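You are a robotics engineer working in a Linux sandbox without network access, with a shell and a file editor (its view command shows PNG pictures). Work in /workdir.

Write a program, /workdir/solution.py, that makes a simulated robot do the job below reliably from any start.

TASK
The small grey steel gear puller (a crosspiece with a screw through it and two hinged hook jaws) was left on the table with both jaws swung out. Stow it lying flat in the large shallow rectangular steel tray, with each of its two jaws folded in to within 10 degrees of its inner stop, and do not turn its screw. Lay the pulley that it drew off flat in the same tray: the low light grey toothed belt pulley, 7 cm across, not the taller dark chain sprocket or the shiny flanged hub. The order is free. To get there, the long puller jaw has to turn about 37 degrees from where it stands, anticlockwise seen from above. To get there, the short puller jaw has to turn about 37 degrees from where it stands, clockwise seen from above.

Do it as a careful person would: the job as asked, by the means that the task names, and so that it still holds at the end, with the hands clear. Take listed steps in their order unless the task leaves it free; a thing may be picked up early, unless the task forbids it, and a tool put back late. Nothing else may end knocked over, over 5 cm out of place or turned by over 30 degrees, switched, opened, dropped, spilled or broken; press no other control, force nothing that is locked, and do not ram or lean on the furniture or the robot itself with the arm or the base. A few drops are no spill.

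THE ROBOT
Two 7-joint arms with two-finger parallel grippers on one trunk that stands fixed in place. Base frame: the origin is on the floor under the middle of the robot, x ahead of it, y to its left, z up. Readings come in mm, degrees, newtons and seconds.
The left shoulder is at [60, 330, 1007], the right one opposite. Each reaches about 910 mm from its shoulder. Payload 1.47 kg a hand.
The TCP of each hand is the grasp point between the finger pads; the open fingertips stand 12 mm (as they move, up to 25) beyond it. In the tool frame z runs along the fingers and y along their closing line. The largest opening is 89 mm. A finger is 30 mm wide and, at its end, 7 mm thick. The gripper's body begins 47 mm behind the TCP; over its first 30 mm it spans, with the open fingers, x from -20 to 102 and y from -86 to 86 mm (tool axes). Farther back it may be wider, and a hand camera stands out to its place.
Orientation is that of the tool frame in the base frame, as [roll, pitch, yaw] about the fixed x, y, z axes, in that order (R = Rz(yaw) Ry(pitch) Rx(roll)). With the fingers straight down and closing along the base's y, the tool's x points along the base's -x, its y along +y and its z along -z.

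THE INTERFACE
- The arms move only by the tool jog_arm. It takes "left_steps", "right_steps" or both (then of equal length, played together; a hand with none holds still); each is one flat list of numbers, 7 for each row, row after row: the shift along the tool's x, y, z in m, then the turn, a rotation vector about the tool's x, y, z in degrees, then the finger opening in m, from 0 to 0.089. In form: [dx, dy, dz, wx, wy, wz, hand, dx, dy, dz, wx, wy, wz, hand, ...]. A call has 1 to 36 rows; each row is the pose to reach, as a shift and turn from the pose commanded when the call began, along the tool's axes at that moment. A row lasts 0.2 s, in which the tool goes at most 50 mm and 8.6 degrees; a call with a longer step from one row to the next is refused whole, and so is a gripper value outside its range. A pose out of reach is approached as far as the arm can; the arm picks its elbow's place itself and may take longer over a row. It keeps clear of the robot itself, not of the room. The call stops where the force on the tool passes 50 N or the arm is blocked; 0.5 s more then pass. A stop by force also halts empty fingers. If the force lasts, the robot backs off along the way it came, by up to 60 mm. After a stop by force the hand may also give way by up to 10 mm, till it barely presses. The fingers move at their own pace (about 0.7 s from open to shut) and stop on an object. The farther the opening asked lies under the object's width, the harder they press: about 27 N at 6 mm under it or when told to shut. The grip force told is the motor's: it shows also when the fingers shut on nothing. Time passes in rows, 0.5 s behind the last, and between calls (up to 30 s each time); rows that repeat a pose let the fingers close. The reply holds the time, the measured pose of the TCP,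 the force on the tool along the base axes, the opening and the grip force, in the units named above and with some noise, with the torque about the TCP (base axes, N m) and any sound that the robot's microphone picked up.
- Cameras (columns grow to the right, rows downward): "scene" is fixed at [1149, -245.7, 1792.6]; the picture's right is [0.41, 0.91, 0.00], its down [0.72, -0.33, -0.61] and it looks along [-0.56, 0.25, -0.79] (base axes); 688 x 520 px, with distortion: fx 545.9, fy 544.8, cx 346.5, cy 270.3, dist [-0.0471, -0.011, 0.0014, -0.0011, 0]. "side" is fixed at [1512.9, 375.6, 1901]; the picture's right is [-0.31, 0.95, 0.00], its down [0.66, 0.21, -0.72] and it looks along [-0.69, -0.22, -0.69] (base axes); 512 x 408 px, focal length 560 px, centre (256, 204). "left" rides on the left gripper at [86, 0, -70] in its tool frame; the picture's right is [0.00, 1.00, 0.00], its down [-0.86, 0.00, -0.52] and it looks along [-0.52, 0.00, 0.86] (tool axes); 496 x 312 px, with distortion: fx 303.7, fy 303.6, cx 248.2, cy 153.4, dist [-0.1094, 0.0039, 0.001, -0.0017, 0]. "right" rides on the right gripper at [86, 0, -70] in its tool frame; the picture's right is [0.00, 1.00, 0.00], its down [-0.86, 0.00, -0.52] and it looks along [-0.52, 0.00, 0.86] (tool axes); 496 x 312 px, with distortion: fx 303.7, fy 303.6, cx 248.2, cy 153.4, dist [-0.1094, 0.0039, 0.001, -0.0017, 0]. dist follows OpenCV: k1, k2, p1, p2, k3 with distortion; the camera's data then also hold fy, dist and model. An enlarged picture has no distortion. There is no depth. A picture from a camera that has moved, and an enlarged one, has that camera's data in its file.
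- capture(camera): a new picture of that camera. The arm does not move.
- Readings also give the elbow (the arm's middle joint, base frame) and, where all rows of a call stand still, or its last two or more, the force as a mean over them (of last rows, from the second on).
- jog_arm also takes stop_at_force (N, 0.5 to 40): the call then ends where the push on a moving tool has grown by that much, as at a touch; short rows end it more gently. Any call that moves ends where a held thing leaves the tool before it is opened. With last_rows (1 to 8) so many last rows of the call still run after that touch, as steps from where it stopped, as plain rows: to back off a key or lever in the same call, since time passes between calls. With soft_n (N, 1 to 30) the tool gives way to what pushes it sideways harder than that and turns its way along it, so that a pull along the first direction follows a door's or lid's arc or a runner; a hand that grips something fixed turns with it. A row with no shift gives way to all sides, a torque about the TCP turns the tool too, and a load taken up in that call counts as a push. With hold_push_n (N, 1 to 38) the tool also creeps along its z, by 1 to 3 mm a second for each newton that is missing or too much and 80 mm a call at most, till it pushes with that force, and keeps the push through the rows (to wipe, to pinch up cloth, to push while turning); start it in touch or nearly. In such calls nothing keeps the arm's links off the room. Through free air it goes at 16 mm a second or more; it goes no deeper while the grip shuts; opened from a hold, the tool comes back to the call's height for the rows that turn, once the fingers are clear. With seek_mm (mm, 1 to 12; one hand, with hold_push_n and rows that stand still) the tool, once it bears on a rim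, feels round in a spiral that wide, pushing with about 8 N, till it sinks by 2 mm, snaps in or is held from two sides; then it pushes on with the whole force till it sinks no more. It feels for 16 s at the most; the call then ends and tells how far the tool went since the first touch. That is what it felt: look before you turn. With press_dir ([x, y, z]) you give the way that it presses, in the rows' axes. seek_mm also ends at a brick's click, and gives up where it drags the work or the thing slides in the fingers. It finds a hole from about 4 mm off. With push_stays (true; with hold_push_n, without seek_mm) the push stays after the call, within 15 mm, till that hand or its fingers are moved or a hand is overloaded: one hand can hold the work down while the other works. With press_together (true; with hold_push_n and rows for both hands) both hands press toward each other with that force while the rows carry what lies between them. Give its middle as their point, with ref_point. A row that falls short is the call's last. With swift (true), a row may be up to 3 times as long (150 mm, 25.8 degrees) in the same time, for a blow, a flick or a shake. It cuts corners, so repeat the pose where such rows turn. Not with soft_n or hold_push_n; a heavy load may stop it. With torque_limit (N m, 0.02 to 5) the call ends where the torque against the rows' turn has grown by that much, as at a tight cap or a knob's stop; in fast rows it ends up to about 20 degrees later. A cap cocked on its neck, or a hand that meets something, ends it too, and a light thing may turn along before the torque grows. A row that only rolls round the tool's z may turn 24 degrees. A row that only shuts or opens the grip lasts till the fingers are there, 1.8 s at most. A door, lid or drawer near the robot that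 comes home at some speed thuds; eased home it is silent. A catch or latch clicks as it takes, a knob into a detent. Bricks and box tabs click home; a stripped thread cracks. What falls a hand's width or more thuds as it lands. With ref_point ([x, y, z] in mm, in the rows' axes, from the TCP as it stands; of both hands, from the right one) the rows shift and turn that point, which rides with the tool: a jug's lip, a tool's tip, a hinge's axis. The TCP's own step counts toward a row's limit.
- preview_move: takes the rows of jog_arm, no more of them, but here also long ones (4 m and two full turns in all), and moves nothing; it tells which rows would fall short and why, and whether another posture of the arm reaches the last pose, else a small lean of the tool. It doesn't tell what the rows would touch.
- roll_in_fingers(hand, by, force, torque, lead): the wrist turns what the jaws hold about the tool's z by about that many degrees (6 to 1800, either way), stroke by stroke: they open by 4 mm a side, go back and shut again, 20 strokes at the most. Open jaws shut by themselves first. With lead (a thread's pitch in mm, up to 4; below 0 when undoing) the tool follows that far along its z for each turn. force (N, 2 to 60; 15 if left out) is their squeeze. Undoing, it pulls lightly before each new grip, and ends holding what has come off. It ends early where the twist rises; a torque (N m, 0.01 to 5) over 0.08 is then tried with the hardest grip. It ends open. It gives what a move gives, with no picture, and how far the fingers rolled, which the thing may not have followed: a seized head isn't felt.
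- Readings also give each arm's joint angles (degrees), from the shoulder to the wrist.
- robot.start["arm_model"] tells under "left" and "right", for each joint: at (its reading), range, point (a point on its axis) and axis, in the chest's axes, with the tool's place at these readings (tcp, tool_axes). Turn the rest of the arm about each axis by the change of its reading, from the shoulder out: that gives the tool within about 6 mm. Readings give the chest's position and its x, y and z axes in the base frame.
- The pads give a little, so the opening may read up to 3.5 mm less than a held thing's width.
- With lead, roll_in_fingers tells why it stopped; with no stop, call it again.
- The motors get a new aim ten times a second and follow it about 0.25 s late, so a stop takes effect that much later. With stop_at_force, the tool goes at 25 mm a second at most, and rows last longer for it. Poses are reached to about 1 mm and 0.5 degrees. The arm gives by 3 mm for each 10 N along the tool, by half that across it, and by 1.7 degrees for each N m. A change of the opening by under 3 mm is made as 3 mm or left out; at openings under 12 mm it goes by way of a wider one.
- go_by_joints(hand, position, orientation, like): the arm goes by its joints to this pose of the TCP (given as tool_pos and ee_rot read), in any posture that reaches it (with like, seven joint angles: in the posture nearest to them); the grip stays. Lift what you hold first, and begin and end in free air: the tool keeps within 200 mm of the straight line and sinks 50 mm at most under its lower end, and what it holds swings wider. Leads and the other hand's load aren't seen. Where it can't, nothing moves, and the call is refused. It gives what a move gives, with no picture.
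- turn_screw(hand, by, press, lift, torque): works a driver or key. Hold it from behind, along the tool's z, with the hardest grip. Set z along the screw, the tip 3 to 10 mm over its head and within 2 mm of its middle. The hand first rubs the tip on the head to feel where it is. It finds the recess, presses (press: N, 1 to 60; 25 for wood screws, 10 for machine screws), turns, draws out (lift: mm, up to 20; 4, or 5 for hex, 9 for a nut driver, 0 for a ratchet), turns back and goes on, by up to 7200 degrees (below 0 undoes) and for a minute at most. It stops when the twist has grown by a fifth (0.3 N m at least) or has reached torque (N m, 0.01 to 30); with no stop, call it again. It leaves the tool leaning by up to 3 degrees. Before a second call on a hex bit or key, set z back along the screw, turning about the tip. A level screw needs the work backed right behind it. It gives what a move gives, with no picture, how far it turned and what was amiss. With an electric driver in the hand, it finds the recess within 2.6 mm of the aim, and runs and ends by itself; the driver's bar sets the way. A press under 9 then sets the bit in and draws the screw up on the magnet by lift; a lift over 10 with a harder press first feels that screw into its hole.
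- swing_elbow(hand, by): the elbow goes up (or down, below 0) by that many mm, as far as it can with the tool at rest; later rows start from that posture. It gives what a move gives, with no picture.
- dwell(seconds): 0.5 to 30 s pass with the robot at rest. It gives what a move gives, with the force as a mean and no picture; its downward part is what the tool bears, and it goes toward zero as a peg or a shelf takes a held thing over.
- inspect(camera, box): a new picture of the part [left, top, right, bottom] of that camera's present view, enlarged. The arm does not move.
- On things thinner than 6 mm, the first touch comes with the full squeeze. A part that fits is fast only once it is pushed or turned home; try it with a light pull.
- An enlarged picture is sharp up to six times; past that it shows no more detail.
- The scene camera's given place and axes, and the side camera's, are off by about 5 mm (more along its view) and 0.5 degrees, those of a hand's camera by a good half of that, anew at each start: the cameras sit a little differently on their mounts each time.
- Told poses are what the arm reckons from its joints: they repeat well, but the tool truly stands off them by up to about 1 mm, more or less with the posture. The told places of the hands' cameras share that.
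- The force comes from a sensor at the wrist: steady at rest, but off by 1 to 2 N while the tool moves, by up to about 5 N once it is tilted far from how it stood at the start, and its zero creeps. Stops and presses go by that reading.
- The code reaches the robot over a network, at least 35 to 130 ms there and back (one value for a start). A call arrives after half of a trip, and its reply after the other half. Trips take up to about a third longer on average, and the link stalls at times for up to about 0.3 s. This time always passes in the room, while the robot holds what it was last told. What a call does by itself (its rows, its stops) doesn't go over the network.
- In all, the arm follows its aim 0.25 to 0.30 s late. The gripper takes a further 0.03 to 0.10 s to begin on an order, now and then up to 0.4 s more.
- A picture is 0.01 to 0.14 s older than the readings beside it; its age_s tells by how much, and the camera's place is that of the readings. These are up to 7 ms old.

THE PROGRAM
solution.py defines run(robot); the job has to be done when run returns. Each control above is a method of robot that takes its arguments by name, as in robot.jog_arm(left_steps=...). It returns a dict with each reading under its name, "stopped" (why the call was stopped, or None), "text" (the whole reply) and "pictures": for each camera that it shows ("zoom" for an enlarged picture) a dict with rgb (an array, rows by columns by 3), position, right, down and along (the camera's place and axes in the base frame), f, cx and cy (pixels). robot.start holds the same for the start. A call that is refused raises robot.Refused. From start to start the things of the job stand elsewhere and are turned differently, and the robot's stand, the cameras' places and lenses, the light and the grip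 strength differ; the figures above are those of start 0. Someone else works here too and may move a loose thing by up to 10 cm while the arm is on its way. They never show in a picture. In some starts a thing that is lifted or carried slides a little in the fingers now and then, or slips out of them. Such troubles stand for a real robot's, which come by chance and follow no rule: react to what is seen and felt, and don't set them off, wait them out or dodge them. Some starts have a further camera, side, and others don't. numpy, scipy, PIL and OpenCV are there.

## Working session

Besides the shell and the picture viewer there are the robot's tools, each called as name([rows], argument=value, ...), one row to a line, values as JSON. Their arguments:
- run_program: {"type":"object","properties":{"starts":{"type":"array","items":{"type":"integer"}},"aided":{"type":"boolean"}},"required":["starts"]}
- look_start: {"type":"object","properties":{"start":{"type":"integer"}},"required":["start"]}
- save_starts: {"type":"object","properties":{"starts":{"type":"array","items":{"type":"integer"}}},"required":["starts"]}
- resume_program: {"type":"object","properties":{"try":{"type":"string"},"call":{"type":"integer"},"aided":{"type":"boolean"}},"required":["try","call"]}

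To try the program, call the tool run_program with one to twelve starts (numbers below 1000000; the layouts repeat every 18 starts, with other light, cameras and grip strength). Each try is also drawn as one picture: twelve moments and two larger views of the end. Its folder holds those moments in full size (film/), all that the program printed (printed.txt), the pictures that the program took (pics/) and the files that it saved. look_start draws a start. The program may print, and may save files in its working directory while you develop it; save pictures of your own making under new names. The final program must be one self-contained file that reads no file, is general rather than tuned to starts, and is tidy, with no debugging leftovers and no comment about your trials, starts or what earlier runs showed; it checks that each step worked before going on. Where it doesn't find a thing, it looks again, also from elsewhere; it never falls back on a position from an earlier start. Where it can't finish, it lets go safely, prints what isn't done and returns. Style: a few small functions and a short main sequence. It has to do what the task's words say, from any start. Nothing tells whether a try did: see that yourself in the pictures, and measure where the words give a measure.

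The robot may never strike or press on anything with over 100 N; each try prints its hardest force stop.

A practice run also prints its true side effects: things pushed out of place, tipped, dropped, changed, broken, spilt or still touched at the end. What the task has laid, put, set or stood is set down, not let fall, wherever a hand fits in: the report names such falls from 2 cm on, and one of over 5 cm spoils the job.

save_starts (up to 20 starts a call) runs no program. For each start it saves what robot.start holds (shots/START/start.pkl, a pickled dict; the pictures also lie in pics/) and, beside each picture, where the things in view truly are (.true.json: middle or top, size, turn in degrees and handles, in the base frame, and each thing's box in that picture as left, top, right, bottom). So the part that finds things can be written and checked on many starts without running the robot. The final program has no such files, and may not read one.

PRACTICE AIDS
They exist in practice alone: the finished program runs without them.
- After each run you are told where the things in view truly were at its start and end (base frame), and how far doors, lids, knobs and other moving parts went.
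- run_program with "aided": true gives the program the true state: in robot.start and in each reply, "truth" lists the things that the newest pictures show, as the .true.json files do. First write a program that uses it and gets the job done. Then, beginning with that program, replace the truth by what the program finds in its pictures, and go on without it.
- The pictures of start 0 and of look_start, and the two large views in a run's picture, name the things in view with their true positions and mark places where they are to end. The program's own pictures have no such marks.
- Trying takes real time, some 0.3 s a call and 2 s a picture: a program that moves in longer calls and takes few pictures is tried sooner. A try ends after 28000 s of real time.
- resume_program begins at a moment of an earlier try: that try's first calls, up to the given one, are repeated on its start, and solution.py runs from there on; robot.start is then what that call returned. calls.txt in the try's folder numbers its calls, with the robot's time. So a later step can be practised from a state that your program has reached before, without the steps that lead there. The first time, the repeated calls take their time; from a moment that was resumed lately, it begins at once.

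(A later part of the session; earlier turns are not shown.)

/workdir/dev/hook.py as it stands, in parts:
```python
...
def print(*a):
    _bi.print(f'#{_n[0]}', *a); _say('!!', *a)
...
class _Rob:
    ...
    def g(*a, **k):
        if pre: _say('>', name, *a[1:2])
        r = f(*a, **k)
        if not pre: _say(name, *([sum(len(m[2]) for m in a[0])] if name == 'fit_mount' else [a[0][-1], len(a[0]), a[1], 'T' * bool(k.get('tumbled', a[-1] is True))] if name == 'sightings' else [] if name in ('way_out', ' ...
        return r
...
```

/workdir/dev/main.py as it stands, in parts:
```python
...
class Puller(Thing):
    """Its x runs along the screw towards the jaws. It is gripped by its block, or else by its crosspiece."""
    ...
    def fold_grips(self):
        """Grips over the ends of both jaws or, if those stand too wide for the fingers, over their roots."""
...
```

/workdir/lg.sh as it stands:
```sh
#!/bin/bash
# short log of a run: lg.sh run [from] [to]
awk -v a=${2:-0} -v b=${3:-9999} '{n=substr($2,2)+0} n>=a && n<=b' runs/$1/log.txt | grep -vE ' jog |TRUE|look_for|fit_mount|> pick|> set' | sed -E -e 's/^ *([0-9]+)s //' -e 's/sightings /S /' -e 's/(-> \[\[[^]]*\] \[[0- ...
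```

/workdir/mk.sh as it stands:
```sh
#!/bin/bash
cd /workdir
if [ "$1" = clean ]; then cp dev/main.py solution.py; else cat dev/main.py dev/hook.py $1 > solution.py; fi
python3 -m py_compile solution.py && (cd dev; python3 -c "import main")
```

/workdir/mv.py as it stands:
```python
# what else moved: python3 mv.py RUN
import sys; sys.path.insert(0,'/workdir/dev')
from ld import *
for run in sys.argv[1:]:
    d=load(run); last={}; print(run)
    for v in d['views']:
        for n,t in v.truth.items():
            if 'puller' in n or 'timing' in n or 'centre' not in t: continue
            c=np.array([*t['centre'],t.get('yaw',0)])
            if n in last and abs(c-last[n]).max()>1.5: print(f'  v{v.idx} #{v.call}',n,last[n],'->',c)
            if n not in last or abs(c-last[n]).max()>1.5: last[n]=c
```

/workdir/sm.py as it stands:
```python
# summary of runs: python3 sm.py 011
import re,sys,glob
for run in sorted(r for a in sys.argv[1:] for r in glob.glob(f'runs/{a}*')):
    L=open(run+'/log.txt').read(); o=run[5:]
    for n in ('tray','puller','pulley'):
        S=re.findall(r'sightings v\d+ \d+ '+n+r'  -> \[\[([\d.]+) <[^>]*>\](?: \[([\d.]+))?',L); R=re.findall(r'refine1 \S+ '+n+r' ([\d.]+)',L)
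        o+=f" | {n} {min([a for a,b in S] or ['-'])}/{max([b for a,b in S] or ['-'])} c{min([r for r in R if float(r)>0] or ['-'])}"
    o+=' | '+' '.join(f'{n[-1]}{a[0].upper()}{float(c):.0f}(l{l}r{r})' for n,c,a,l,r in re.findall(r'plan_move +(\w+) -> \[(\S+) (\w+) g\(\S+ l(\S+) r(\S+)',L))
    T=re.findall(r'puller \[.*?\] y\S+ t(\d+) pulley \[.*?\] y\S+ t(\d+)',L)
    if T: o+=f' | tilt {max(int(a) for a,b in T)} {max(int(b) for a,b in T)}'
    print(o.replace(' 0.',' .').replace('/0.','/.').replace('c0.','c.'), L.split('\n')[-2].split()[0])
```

```bash
cd /workdir; cat dev/ld.py; ls runs/015_start26 runs/015_start26/pics | head -30
```

```text
import pickle, numpy as np, cv2, sys
sys.path.insert(0,'/workdir/dev')
import main as M
from main import *
np.set_printoptions(precision=2, suppress=True, linewidth=200, legacy='1.25')
NAMES={'puller':'two-jaw gear puller','pulley':'toothed timing pulley','tray':'stainless drip tray'}
def load(run):
    d=pickle.load(open(f'/workdir/runs/{run}/views.pkl','rb'))
    vs=[]
    for x in d['views']:
        v=View.__new__(View); v.__dict__.update(x); vs.append(v)
    d['views']=vs
    return d
def truth(v,name):
    t=v.truth.get(NAMES[name])
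    return (complex(*t['centre'][:2]), t['yaw'], t['foot_top_z'][0]-860, t['tilt']) if t else None
def show(v, overlays=(), scale=1):
    im=cv2.resize(v.picture['rgb'][:,:,::-1].copy(),None,fx=scale,fy=scale,interpolation=cv2.INTER_CUBIC)
    for outline,place,yaw,base,colr in overlays:
        px=(v.pixels(xyz(place+outline[:,0]*turn(yaw), base+outline[:,2].real))+0.5)*scale
        for p in px: cv2.circle(im,(int(p[0]),int(p[1])),0,colr,-1)
    cv2.putText(im,f'v{v.idx} #{v.call}',(3,14),0,0.5,(0,255,255),1)
    return im
def grid(ims,cols,out):
    h=max(i.shape[0] for i in ims); w=max(i.shape[1] for i in ims)
    rows=-(-len(ims)//cols); G=np.zeros((rows*h,cols*w,3),np.uint8)
    for k,i in enumerate(ims):
        if i.ndim==2: i=cv2.cvtColor(i,cv2.COLOR_GRAY2BGR)
        G[k//cols*h:k//cols*h+i.shape[0],k%cols*w:k%cols*w+i.shape[1]]=i
    cv2.imwrite('/workdir/v/'+out,G)
def ortho(v,place,half,height=10,cell=0.5):
    s=np.arange(half,-half,-cell)
    P=place+s[:,None]+1j*s[None,:]
    px=v.pixels(xyz(P,height))
    im=cv2.remap(v.picture['rgb'][:,:,::-1].copy(),px,None,cv2.INTER_CUBIC)
    cv2.putText(im,f'v{v.idx} #{v.call}',(3,14),0,0.5,(0,255,255),1)
    return im
def hmap(h,x0=250,x1=1100,y0=-700,y1=750,scale=1):
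    (r0,r1),(c0,c1)=map_cells(np.array([x0+1j*y0,x1+1j*y1]))
    a=h[r0:r1,c0:c1].T[::-1,::-1].astype(float)
    im=cv2.applyColorMap((np.sqrt(a/170)*255).clip(0,255).astype(np.uint8),cv2.COLORMAP_TURBO)
    return cv2.resize(im,None,fx=scale,fy=scale,interpolation=cv2.INTER_NEAREST)
runs/015_start26:
calls.txt
film
film.png
log.txt
pics
printed.txt
solution.py
views.pkl

runs/015_start26/pics:
000_left.json
000_left.png
000_right.json
000_right.png
000_scene.json
000_scene.png
000_side.json
000_side.png
008_right.json
008_right.png
011_right.json
011_right.png
014_right.json
014_right.png
016_right.json
016_right.png
020_right.json
020_right.png
023_right.json
```

```bash
cd /workdir; for r in runs/01[345]*; do echo -n "$r: "; grep -m1 -o 'tray \[[^]]*\] y[-0-9]*' $r/log.txt | tr '\n' ' '; grep -E 'sightings v[0-9]+ 2 tray' $r/log.txt | sed -E 's/.*-> \[\[([0-9.]+) <([^ ]*) (y[^ ]*) (b[^ ]*).*/\1 \2 \3 \4/' | head -1; done
```

```text
runs/013_start1: tray [653, -355, 870] y-45 0.80 (651.8,-353.7) y-44.2 b4.3
runs/013_start11: tray [726, -245, 870] y23 0.89 (726.0,-246.5) y23.3 b-1.4
runs/013_start16: tray [560, -269, 870] y-78 0.92 (559.0,-269.2) y-77.8 b-1.7
runs/013_start3: tray [585, -291, 870] y-64 0.91 (585.7,-290.9) y-63.5 b-1.5
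runs/013_start4: tray [674, -273, 870] y92 0.93 (672.7,-274.8) y-88.6 b-1.4
runs/013_start6: tray [593, -292, 870] y-86 0.90 (591.8,-291.9) y-86.0 b-1.6
runs/013_start8: tray [590, -285, 870] y-90 0.91 (588.9,-284.1) y-89.9 b-2.8
runs/013_start9: tray [656, -269, 870] y41 0.86 (658.7,-268.2) y41.4 b0.5
runs/014_start1: tray [653, -355, 870] y-45 0.81 (652.1,-353.3) y-44.0 b4.9
runs/014_start11: tray [726, -245, 870] y23 0.90 (726.0,-246.3) y23.3 b-1.4
runs/014_start3: tray [585, -291, 870] y-64 0.91 (585.7,-291.2) y-63.5 b-1.6
runs/014_start6: tray [593, -292, 870] y-86 0.90 (592.1,-292.1) y-86.1 b-1.5
runs/015_start21: tray [585, -291, 870] y-64 0.87 (586.5,-289.0) y-63.3 b0.3
runs/015_start23: tray [527, -321, 870] y-172 0.86 (525.3,-320.6) y7.9 b-0.3
runs/015_start25: tray [801, 279, 870] y53 0.78 (797.1,275.0) y52.8 b-5.4
runs/015_start26: tray [590, -285, 870] y-90 0.92 (588.8,-285.6) y-89.9 b-1.3
runs/015_start31: tray [574, -320, 870] y-57 0.85 (573.8,-320.1) y-56.6 b-2.1
runs/015_start32: tray [607, -273, 870] y-101 0.81 (608.5,-271.9) y78.5 b-1.8
runs/015_start33: tray [552, -223, 870] y88 0.89 (551.6,-223.0) y87.8 b-2.2
runs/015_start35: tray [556, -348, 870] y-79 0.92 (554.6,-348.1) y-78.8 b-1.1
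```

```bash
cd /workdir; cat > /tmp/x.py <<'EOF'

# ======== exercise the crosspiece grips and the fold over the jaws' roots
Puller.grips = [g._replace(cost=g.cost - 60) if g.width == 74 else g._replace(cost=g.cost + 200) for g in Puller.grips]
_fg = Puller.fold_grips
def _fold_grips(s):
    if s.goes: return _fg(s)
    keep = s.jaws; s.jaws = [45.0, 45.0]
    try: return _fg(s)
    finally: s.jaws = keep
Puller.fold_grips = _fold_grips
EOF
./mk.sh /tmp/x.py; cd dev; python3 - <<'EOF'
from main import *
p=Puller()
for j in ([35,35],[45,35],[35,45],[45,45],[20,20],[40,40]):
    p.jaws=j
    for goes in (0,1):
        p.goes=goes; g=p.fold_grips()[0]; print(j,goes,np.round(g.place,1),g.width)
EOF
```

```text
[35, 35] 0 (56.8-5j) 33
[35, 35] 1 (18-1.2j) 73
[45, 35] 0 (18-4.2j) 73
[45, 35] 1 (18-4.2j) 73
[35, 45] 0 (18-1.2j) 73
[35, 45] 1 (18-1.2j) 73
[45, 45] 0 (18-3.5j) 73
[45, 45] 1 (18-3.5j) 73
[20, 20] 0 (56.8-5j) 33
[20, 20] 1 (56.8-5j) 29
[40, 40] 0 (18-3j) 73
[40, 40] 1 (18-3j) 73
```

run_program(starts=[36,38,40,45], aided=true)

```text
start 36: the program ran to its end; ended at 511 s after 251 calls; force stops 0; side effects: none; picture: runs/016_start36/film.png
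truly, at the start (base frame, mm): two-jaw gear puller middle [667.0, 116.0, 871.0], turned -56.0 degrees; drip tray top [604.0, -337.0, 864.0], turned 122.0 degrees; long puller jaw middle [655.0, 69.0, 868.0], turned to 35.0 degrees (shut -4.0, open 45.0); short puller jaw middle [711.0, 103.0, 868.0], turned to 35.0 degrees (shut -4.0, open 45.0); toothed timing pulley middle [708.0, 446.0, 873.0], turned -104.0 degrees; split coupling cover middle [524.0, -40.0, 892.0], turned 0.0 degrees; pitted thin-wall tube middle [542.0, 304.0, 925.0], turned 0.0 degrees; black step pulley middle [528.0, 224.0, 888.0], turned 0.0 degrees; wide steel tube middle [630.0, 310.0, 924.0], turned 0.0 degrees; dark v-belt sheave middle [648.0, -46.0, 872.0], turned 0.0 degrees; flanged chain sprocket middle [631.0, 223.0, 887.0], turned 0.0 degrees; puller forcing screw middle [639.0, 157.0, 868.0], turned to 1440.0 degrees (shut 0.0, open 6912.0); polished stepped shaft middle [673.0, 22.0, 873.0], turned 0.0 degrees; seamed steel pipe middle [712.0, 303.0, 925.0], turned 0.0 degrees; stainless drip tray middle [604.0, -337.0, 870.0], turned 122.0 degrees
truly, at the end (base frame, mm): two-jaw gear puller middle [570.0, -344.0, 875.0], turned 1.0 degrees; drip tray top [604.0, -337.0, 864.0], turned 122.0 degrees; long puller jaw middle [600.0, -366.0, 872.0], turned to -4.0 degrees (shut -4.0, open 45.0); short puller jaw middle [600.0, -329.0, 872.0], turned to -4.0 degrees (shut -4.0, open 45.0); toothed timing pulley middle [694.0, -327.0, 877.0], turned -168.0 degrees; pitted thin-wall tube middle [542.0, 304.0, 925.0], turned 0.0 degrees; puller forcing screw middle [521.0, -345.0, 872.0], turned to 1440.0 degrees (shut 0.0, open 6912.0); black step pulley middle [528.0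, 224.0, 888.0], turned 0.0 degrees; wide steel tube middle [630.0, 310.0, 924.0], turned 0.0 degrees; stainless drip tray middle [604.0, -337.0, 870.0], turned 122.0 degrees; flanged chain sprocket middle [631.0, 223.0, 887.0], turned 0.0 degrees; split coupling cover middle [524.0, -40.0, 892.0], turned 0.0 degrees; seamed steel pipe middle [712.0, 303.0, 925.0], turned 0.0 degrees
truly, parts that move: long puller jaw turns from -4 (shut) to 45 (open) degrees: 35 at the start, -4 to 35 on the way, -4 at the end; short puller jaw turns from -4 (shut) to 45 (open) degrees: 35 at the start, -4 to 35 on the way, -4 at the end; puller forcing screw turns from 0 (shut) to 6912 (open) degrees: 1440 at the start, 1440 to 1440 on the way, 1440 at the end; bearing inner ring turns from 0 (shut) to 360 (open) degrees: 0 at the start, 0 to 0 on the way, 0 at the end; black valve button slides from 0 (shut) to 4 (open) mm: -0 at the start, -0 to -0 on the way, -0 at the end; puller screw point slides from 0 (shut) to 24 (open) mm: 5 at the start, 5 to 5 on the way, 5 at the end

start 38: the program ran to its end; ended at 677 s after 362 calls; force stops 0; side effects: none; picture: runs/016_start38/film.png
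truly, at the start (base frame, mm): two-jaw gear puller middle [667.0, 116.0, 871.0], turned -56.0 degrees; drip tray top [650.0, -323.0, 864.0], turned 109.0 degrees; long puller jaw middle [655.0, 69.0, 868.0], turned to 35.0 degrees (shut -4.0, open 45.0); short puller jaw middle [711.0, 103.0, 868.0], turned to 35.0 degrees (shut -4.0, open 45.0); toothed timing pulley middle [800.0, 427.0, 873.0], turned 87.0 degrees; split coupling cover middle [524.0, -40.0, 892.0], turned 0.0 degrees; black step pulley middle [528.0, 224.0, 888.0], turned 0.0 degrees; pitted thin-wall tube middle [542.0, 304.0, 925.0], turned 0.0 degrees; dark v-belt sheave middle [648.0, -46.0, 872.0], turned 0.0 degrees; flanged chain sprocket middle [631.0, 223.0, 887.0], turned 0.0 degrees; wide steel tube middle [630.0, 310.0, 924.0], turned 0.0 degrees; puller forcing screw middle [639.0, 157.0, 868.0], turned to 1440.0 degrees (shut 0.0, open 6912.0); polished stepped shaft middle [673.0, 22.0, 873.0], turned 0.0 degrees; stainless drip tray middle [650.0, -323.0, 870.0], turned 109.0 degrees; seamed steel pipe middle [712.0, 303.0, 925.0], turned 0.0 degrees
truly, at the end (base frame, mm): two-jaw gear puller middle [628.0, -334.0, 875.0], turned -166.0 degrees; drip tray top [650.0, -323.0, 864.0], turned 109.0 degrees; long puller jaw middle [594.0, -320.0, 872.0], turned to -4.0 degrees (shut -4.0, open 45.0); short puller jaw middle [602.0, -355.0, 872.0], turned to -4.0 degrees (shut -4.0, open 45.0); toothed timing pulley middle [689.0, -257.0, 877.0], turned -83.0 degrees; pitted thin-wall tube middle [542.0, 304.0, 925.0], turned 0.0 degrees; black step pulley middle [528.0, 224.0, 888.0], turned 0.0 degrees; wide steel tube middle [630.0, 310.0, 924.0], turned 0.0 degrees;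 flanged chain sprocket middle [631.0, 223.0, 887.0], turned 0.0 degrees; stainless drip tray middle [650.0, -323.0, 870.0], turned 109.0 degrees; split coupling cover middle [524.0, -40.0, 892.0], turned 0.0 degrees; seamed steel pipe middle [712.0, 303.0, 925.0], turned 0.0 degrees; puller forcing screw middle [675.0, -322.0, 872.0], turned to 1440.0 degrees (shut 0.0, open 6912.0)
truly, parts that move: long puller jaw turns from -4 (shut) to 45 (open) degrees: 35 at the start, -4 to 35 on the way, -4 at the end; short puller jaw turns from -4 (shut) to 45 (open) degrees: 35 at the start, -4 to 35 on the way, -4 at the end; puller forcing screw turns from 0 (shut) to 6912 (open) degrees: 1440 at the start, 1440 to 1440 on the way, 1440 at the end; bearing inner ring turns from 0 (shut) to 360 (open) degrees: 0 at the start, 0 to 0 on the way, 0 at the end; black valve button slides from 0 (shut) to 4 (open) mm: -0 at the start, -0 to -0 on the way, -0 at the end
#227 Setback: the pulley slipped out of the fingers

start 40: the program ran to its end; ended at 486 s after 253 calls; force stops 0; side effects: none; picture: runs/016_start40/film.png
truly, at the start (base frame, mm): two-jaw gear puller middle [667.0, 116.0, 871.0], turned -56.0 degrees; drip tray top [674.0, -273.0, 864.0], turned 92.0 degrees; long puller jaw middle [655.0, 69.0, 868.0], turned to 35.0 degrees (shut -4.0, open 45.0); short puller jaw middle [711.0, 103.0, 868.0], turned to 35.0 degrees (shut -4.0, open 45.0); toothed timing pulley middle [758.0, 392.0, 873.0], turned -66.0 degrees; pitted thin-wall tube middle [542.0, 304.0, 925.0], turned 0.0 degrees; black step pulley middle [528.0, 224.0, 888.0], turned 0.0 degrees; wide steel tube middle [630.0, 310.0, 924.0], turned 0.0 degrees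; flanged chain sprocket middle [631.0, 223.0, 887.0], turned 0.0 degrees; split coupling cover middle [524.0, -40.0, 892.0], turned 0.0 degrees; puller forcing screw middle [639.0, 157.0, 868.0], turned to 1440.0 degrees (shut 0.0, open 6912.0); seamed steel pipe middle [712.0, 303.0, 925.0], turned 0.0 degrees; polished stepped shaft middle [673.0, 22.0, 873.0], turned 0.0 degrees; dark v-belt sheave middle [648.0, -46.0, 872.0], turned 0.0 degrees; narrow rusty pipe middle [788.0, 305.0, 925.0], turned 0.0 degrees; bright flanged hub middle [798.0, 232.0, 886.0], turned 0.0 degrees
truly, at the end (base frame, mm): two-jaw gear puller middle [639.0, -279.0, 875.0], turned 30.0 degrees; drip tray top [674.0, -273.0, 864.0], turned 92.0 degrees; long puller jaw middle [675.0, -283.0, 872.0], turned to -4.0 degrees (shut -4.0, open 45.0); short puller jaw middle [657.0, -251.0, 872.0], turned to -4.0 degrees (shut -4.0, open 45.0); toothed timing pulley middle [754.0, -241.0, 877.0], turned 113.0 degrees; pitted thin-wall tube middle [542.0, 304.0, 925.0], turned 0.0 degrees; black step pulley middle [528.0, 224.0, 888.0], turned 0.0 degrees; wide steel tube middle [630.0, 310.0, 924.0], turned 0.0 degrees; puller forcing screw middle [596.0, -303.0, 872.0], turned to 1440.0 degrees (shut 0.0, open 6912.0); flanged chain sprocket middle [631.0, 223.0, 887.0], turned 0.0 degrees; split coupling cover middle [524.0, -40.0, 892.0], turned 0.0 degrees; seamed steel pipe middle [712.0, 303.0, 925.0], turned 0.0 degrees; stainless drip tray middle [674.0, -273.0, 870.0], turned 92.0 degrees
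truly, parts that move: long puller jaw turns from -4 (shut) to 45 (open) degrees: 35 at the start, -4 to 35 on the way, -4 at the end; short puller jaw turns from -4 (shut) to 45 (open) degrees: 35 at the start, -4 to 35 on the way, -4 at the end; puller forcing screw turns from 0 (shut) to 6912 (open) degrees: 1440 at the start, 1440 to 1440 on the way, 1440 at the end; bearing inner ring turns from 0 (shut) to 360 (open) degrees: 0 at the start, 0 to 0 on the way, 0 at the end; black valve button slides from 0 (shut) to 4 (open) mm: -0 at the start, -0 to -0 on the way, -0 at the end; puller screw point slides from 0 (shut) to 24 (open) mm: 5 at the start, 5 to 5 on the way, 5 at the end

start 45: the program ran to its end; ended at 538 s after 255 calls; force stops 0; side effects: none; picture: runs/016_start45/film.png
truly, at the start (base frame, mm): two-jaw gear puller middle [667.0, 166.0, 871.0], turned -56.0 degrees; drip tray top [656.0, -269.0, 864.0], turned 41.0 degrees; long puller jaw middle [655.0, 119.0, 868.0], turned to 35.0 degrees (shut -4.0, open 45.0); short puller jaw middle [711.0, 153.0, 868.0], turned to 35.0 degrees (shut -4.0, open 45.0); toothed timing pulley middle [706.0, 482.0, 873.0], turned 53.0 degrees; split coupling cover middle [524.0, 10.0, 892.0], turned 0.0 degrees; pitted thin-wall tube middle [542.0, 354.0, 925.0], turned 0.0 degrees; black step pulley middle [528.0, 274.0, 888.0], turned 0.0 degrees; dark v-belt sheave middle [648.0, 4.0, 872.0], turned 0.0 degrees; polished stepped shaft middle [673.0, 72.0, 873.0], turned 0.0 degrees; stainless drip tray middle [656.0, -269.0, 870.0], turned 41.0 degrees; wide steel tube middle [630.0, 360.0, 924.0], turned 0.0 degrees; flanged chain sprocket middle [631.0, 273.0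, 887.0], turned 0.0 degrees; puller forcing screw middle [639.0, 207.0, 868.0], turned to 1440.0 degrees (shut 0.0, open 6912.0)
truly, at the end (base frame, mm): two-jaw gear puller middle [643.0, -242.0, 875.0], turned 148.0 degrees; drip tray top [656.0, -269.0, 864.0], turned 41.0 degrees; long puller jaw middle [629.0, -208.0, 872.0], turned to -4.0 degrees (shut -4.0, open 45.0); short puller jaw middle [610.0, -239.0, 872.0], turned to -4.0 degrees (shut -4.0, open 45.0); toothed timing pulley middle [674.0, -348.0, 877.0], turned -57.0 degrees; pitted thin-wall tube middle [542.0, 354.0, 925.0], turned 0.0 degrees; black step pulley middle [528.0, 274.0, 888.0], turned 0.0 degrees; wide steel tube middle [630.0, 360.0, 924.0], turned 0.0 degrees; flanged chain sprocket middle [631.0, 273.0, 887.0], turned 0.0 degrees; stainless drip tray middle [656.0, -269.0, 870.0], turned 41.0 degrees; seamed steel pipe middle [712.0, 353.0, 925.0], turned 0.0 degrees
truly, parts that move: long puller jaw turns from -4 (shut) to 45 (open) degrees: 35 at the start, -4 to 35 on the way, -4 at the end; short puller jaw turns from -4 (shut) to 45 (open) degrees: 35 at the start, -4 to 35.1 on the way, -4 at the end; puller forcing screw turns from 0 (shut) to 6912 (open) degrees: 1440 at the start, 1440 to 1440 on the way, 1440 at the end; bearing inner ring turns from 0 (shut) to 360 (open) degrees: 0 at the start, 0 to 0 on the way, 0 at the end; black valve button slides from 0 (shut) to 4 (open) mm: -0 at the start, -0 to -0 on the way, -0 at the end
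```

```bash
cd /workdir; python3 sm.py 016; for s in 36 38 40 45; do echo == $s; ./lg.sh 016_start$s | grep -E 'plan_|measure|!!|way_out'; done; python3 mv.py 016_start36 016_start38 016_start40 016_start45
```

```text
016_start36 | tray .86/.50 c.91 | puller .70/.57 c.78 | pulley .72/.36 c.82 | rL32(l0r0) rR18(l0r0) yL33(l0r0) yR20(l0r0) | tilt 1 0 686s
016_start38 | tray .67/.50 c.93 | puller .68/.51 c.55 | pulley .65/.37 c.82 | rL32(l0r0) rR16(l0r0) yL42(l22r0) yR26(l0r0) yR27(l8r0) | tilt 1 4 862s
016_start40 | tray .84/.47 c.72 | puller .69/.50 c.80 | pulley .73/.36 c.81 | rL32(l0r0) rR17(l0r0) yL35(l0r0) yR19(l8r0) | tilt 1 9 612s
016_start45 | tray .82/.74 c.94 | puller .74/.59 c.66 | pulley .70/.38 c.83 | rL32(l0r0) rR16(l0r0) yL30(l0r0) yR18(l0r0) | tilt 0 1 706s
== 36
#95 measure_jaws -> 35 35
#99 plan_move puller -> 31 left g(0 l0 r0 h20) -56 (562,114) 0.00 False
#99 way_out -> (0.0,8.7) 22
#123 measure_jaws -> 17 36
#123 plan_move puller -> 17 right g(0 l0 r0 h20) -0.03 (574,-343) 0.00 True
#123 way_out -> (0.0,0.0) 0.00
#148 measure_jaws -> 17 36
#148 plan_fold -> 2.80 right g(0 l0 r0 h14)
#164 measure_jaws -> 17 36
#164 plan_fold -> 3.96 right g(-5 l0 r0 h14)
#186 measure_jaws -> -5.00 -2.50
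#186 plan_move pulley -> 32 left g(0 l0 r0 h21) -60 (538,102) -50 False
#186 way_out -> (0.0,0.0) 0.00
#211 plan_move pulley -> 20 right g(0 l0 r0 h21) 64 (694,-327) -10 True
#211 way_out -> (0.0,0.0) 0.00
#245 measure_jaws -> -5.00 -2.00
== 38
#99 measure_jaws -> 34 36
#107 plan_move puller -> 31 left g(180 l0 r0 h20) -56 (478,102) -180 False
#107 way_out -> (-14,-1.1) 4.99
#128 measure_jaws -> 16 36
#128 plan_move puller -> 15 right g(180 l0 r0 h20) -179 (619,-334) -170 True
#128 way_out -> (0.0,0.0) 0.00
#153 measure_jaws -> 22 35
#153 plan_fold -> 2.81 right g(180 l0 r0 h14)
#169 measure_jaws -> 21 35
#169 plan_fold -> 3.20 right g(175 l0 r0 h14)
#191 measure_jaws -> -3.00 -5.00
#191 plan_move pulley -> 42 left g(0 l22 r0 h25) -40 (538,102) -60 False
#191 way_out -> (0.0,0.0) 0.00
#214 plan_move pulley -> 26 right g(0 l0 r0 h21) 64 (688,-257) -80 True
#214 way_out -> (0.0,0.0) 0.00
#227 !! Setback: the pulley slipped out of the fingers
#316 measure_jaws -> -3.50 -5.00
#323 plan_move pulley -> 27 right g(0 l8 r0 h23) 64 (688,-257) -80 True
#323 way_out -> (0.0,0.0) 0.00
#356 measure_jaws -> -3.00 -5.00
== 40
#95 measure_jaws -> 34 36
#99 plan_move puller -> 31 left g(0 l0 r0 h20) -55 (562,114) 0.00 False
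#99 way_out -> (5.0,2.3) 17
#120 measure_jaws -> 18 36
#120 plan_move puller -> 17 right g(0 l0 r0 h20) -0.41 (644,-274) 30 True
#120 way_out -> (0.0,0.0) 0.00
#145 measure_jaws -> 19 35
#145 plan_fold -> 2.85 right g(0 l0 r0 h14)
#164 measure_jaws -> 18 36
#164 plan_fold -> 3.55 right g(-5 l0 r0 h14)
#189 measure_jaws -> -4.50 -3.00
#189 plan_move pulley -> 34 left g(0 l0 r0 h21) 76 (598,114) -70 False
#189 way_out -> (0.0,0.0) 0.00
#213 plan_move pulley -> 19 right g(0 l8 r0 h23) 64 (753,-241) 30 True
#213 way_out -> (0.0,0.0) 0.00
#247 measure_jaws -> -4.50 -3.00
== 45
#94 measure_jaws -> 34 35
#98 plan_move puller -> 31 left g(180 l0 r0 h20) -56 (478,162) -170 False
#98 way_out -> (-22,2.3) 8.69
#119 measure_jaws -> 17 35
#119 plan_move puller -> 16 right g(180 l0 r0 h20) -169 (638,-243) 150 True
#119 way_out -> (0.0,0.0) 0.00
#144 measure_jaws -> 19 34
#144 plan_fold -> 2.94 right g(180 l0 r0 h14)
#162 measure_jaws -> 19 34
#162 plan_fold -> 3.74 right g(175 l0 r0 h14)
#184 measure_jaws -> -4.00 -3.50
#184 plan_move pulley -> 29 left g(0 l0 r0 h21) 52 (538,150) -70 False
#184 way_out -> (0.0,0.0) 0.00
#207 plan_move pulley -> 17 right g(0 l0 r0 h21) 68 (675,-345) 80 True
#207 way_out -> (0.0,0.0) 0.00
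#246 measure_jaws -> -4.00 -3.00
016_start36
016_start38
016_start40
016_start45
```

```bash
cd /workdir; ./mk.sh; cmp dev/main.py dev/main_v5.py; tail -3 solution.py | cut -c1-100; df -h /workdir | tail -1; nproc
```

```text
    try: _run(_Rob(robot))
    finally:
        _pk.dump(dict(views=[v.__dict__ for v in _views], clutter=_W[0].clutter.astype(np.uint8), ot
/dev/vda        252G  5.5G   76G   7% /
2
```

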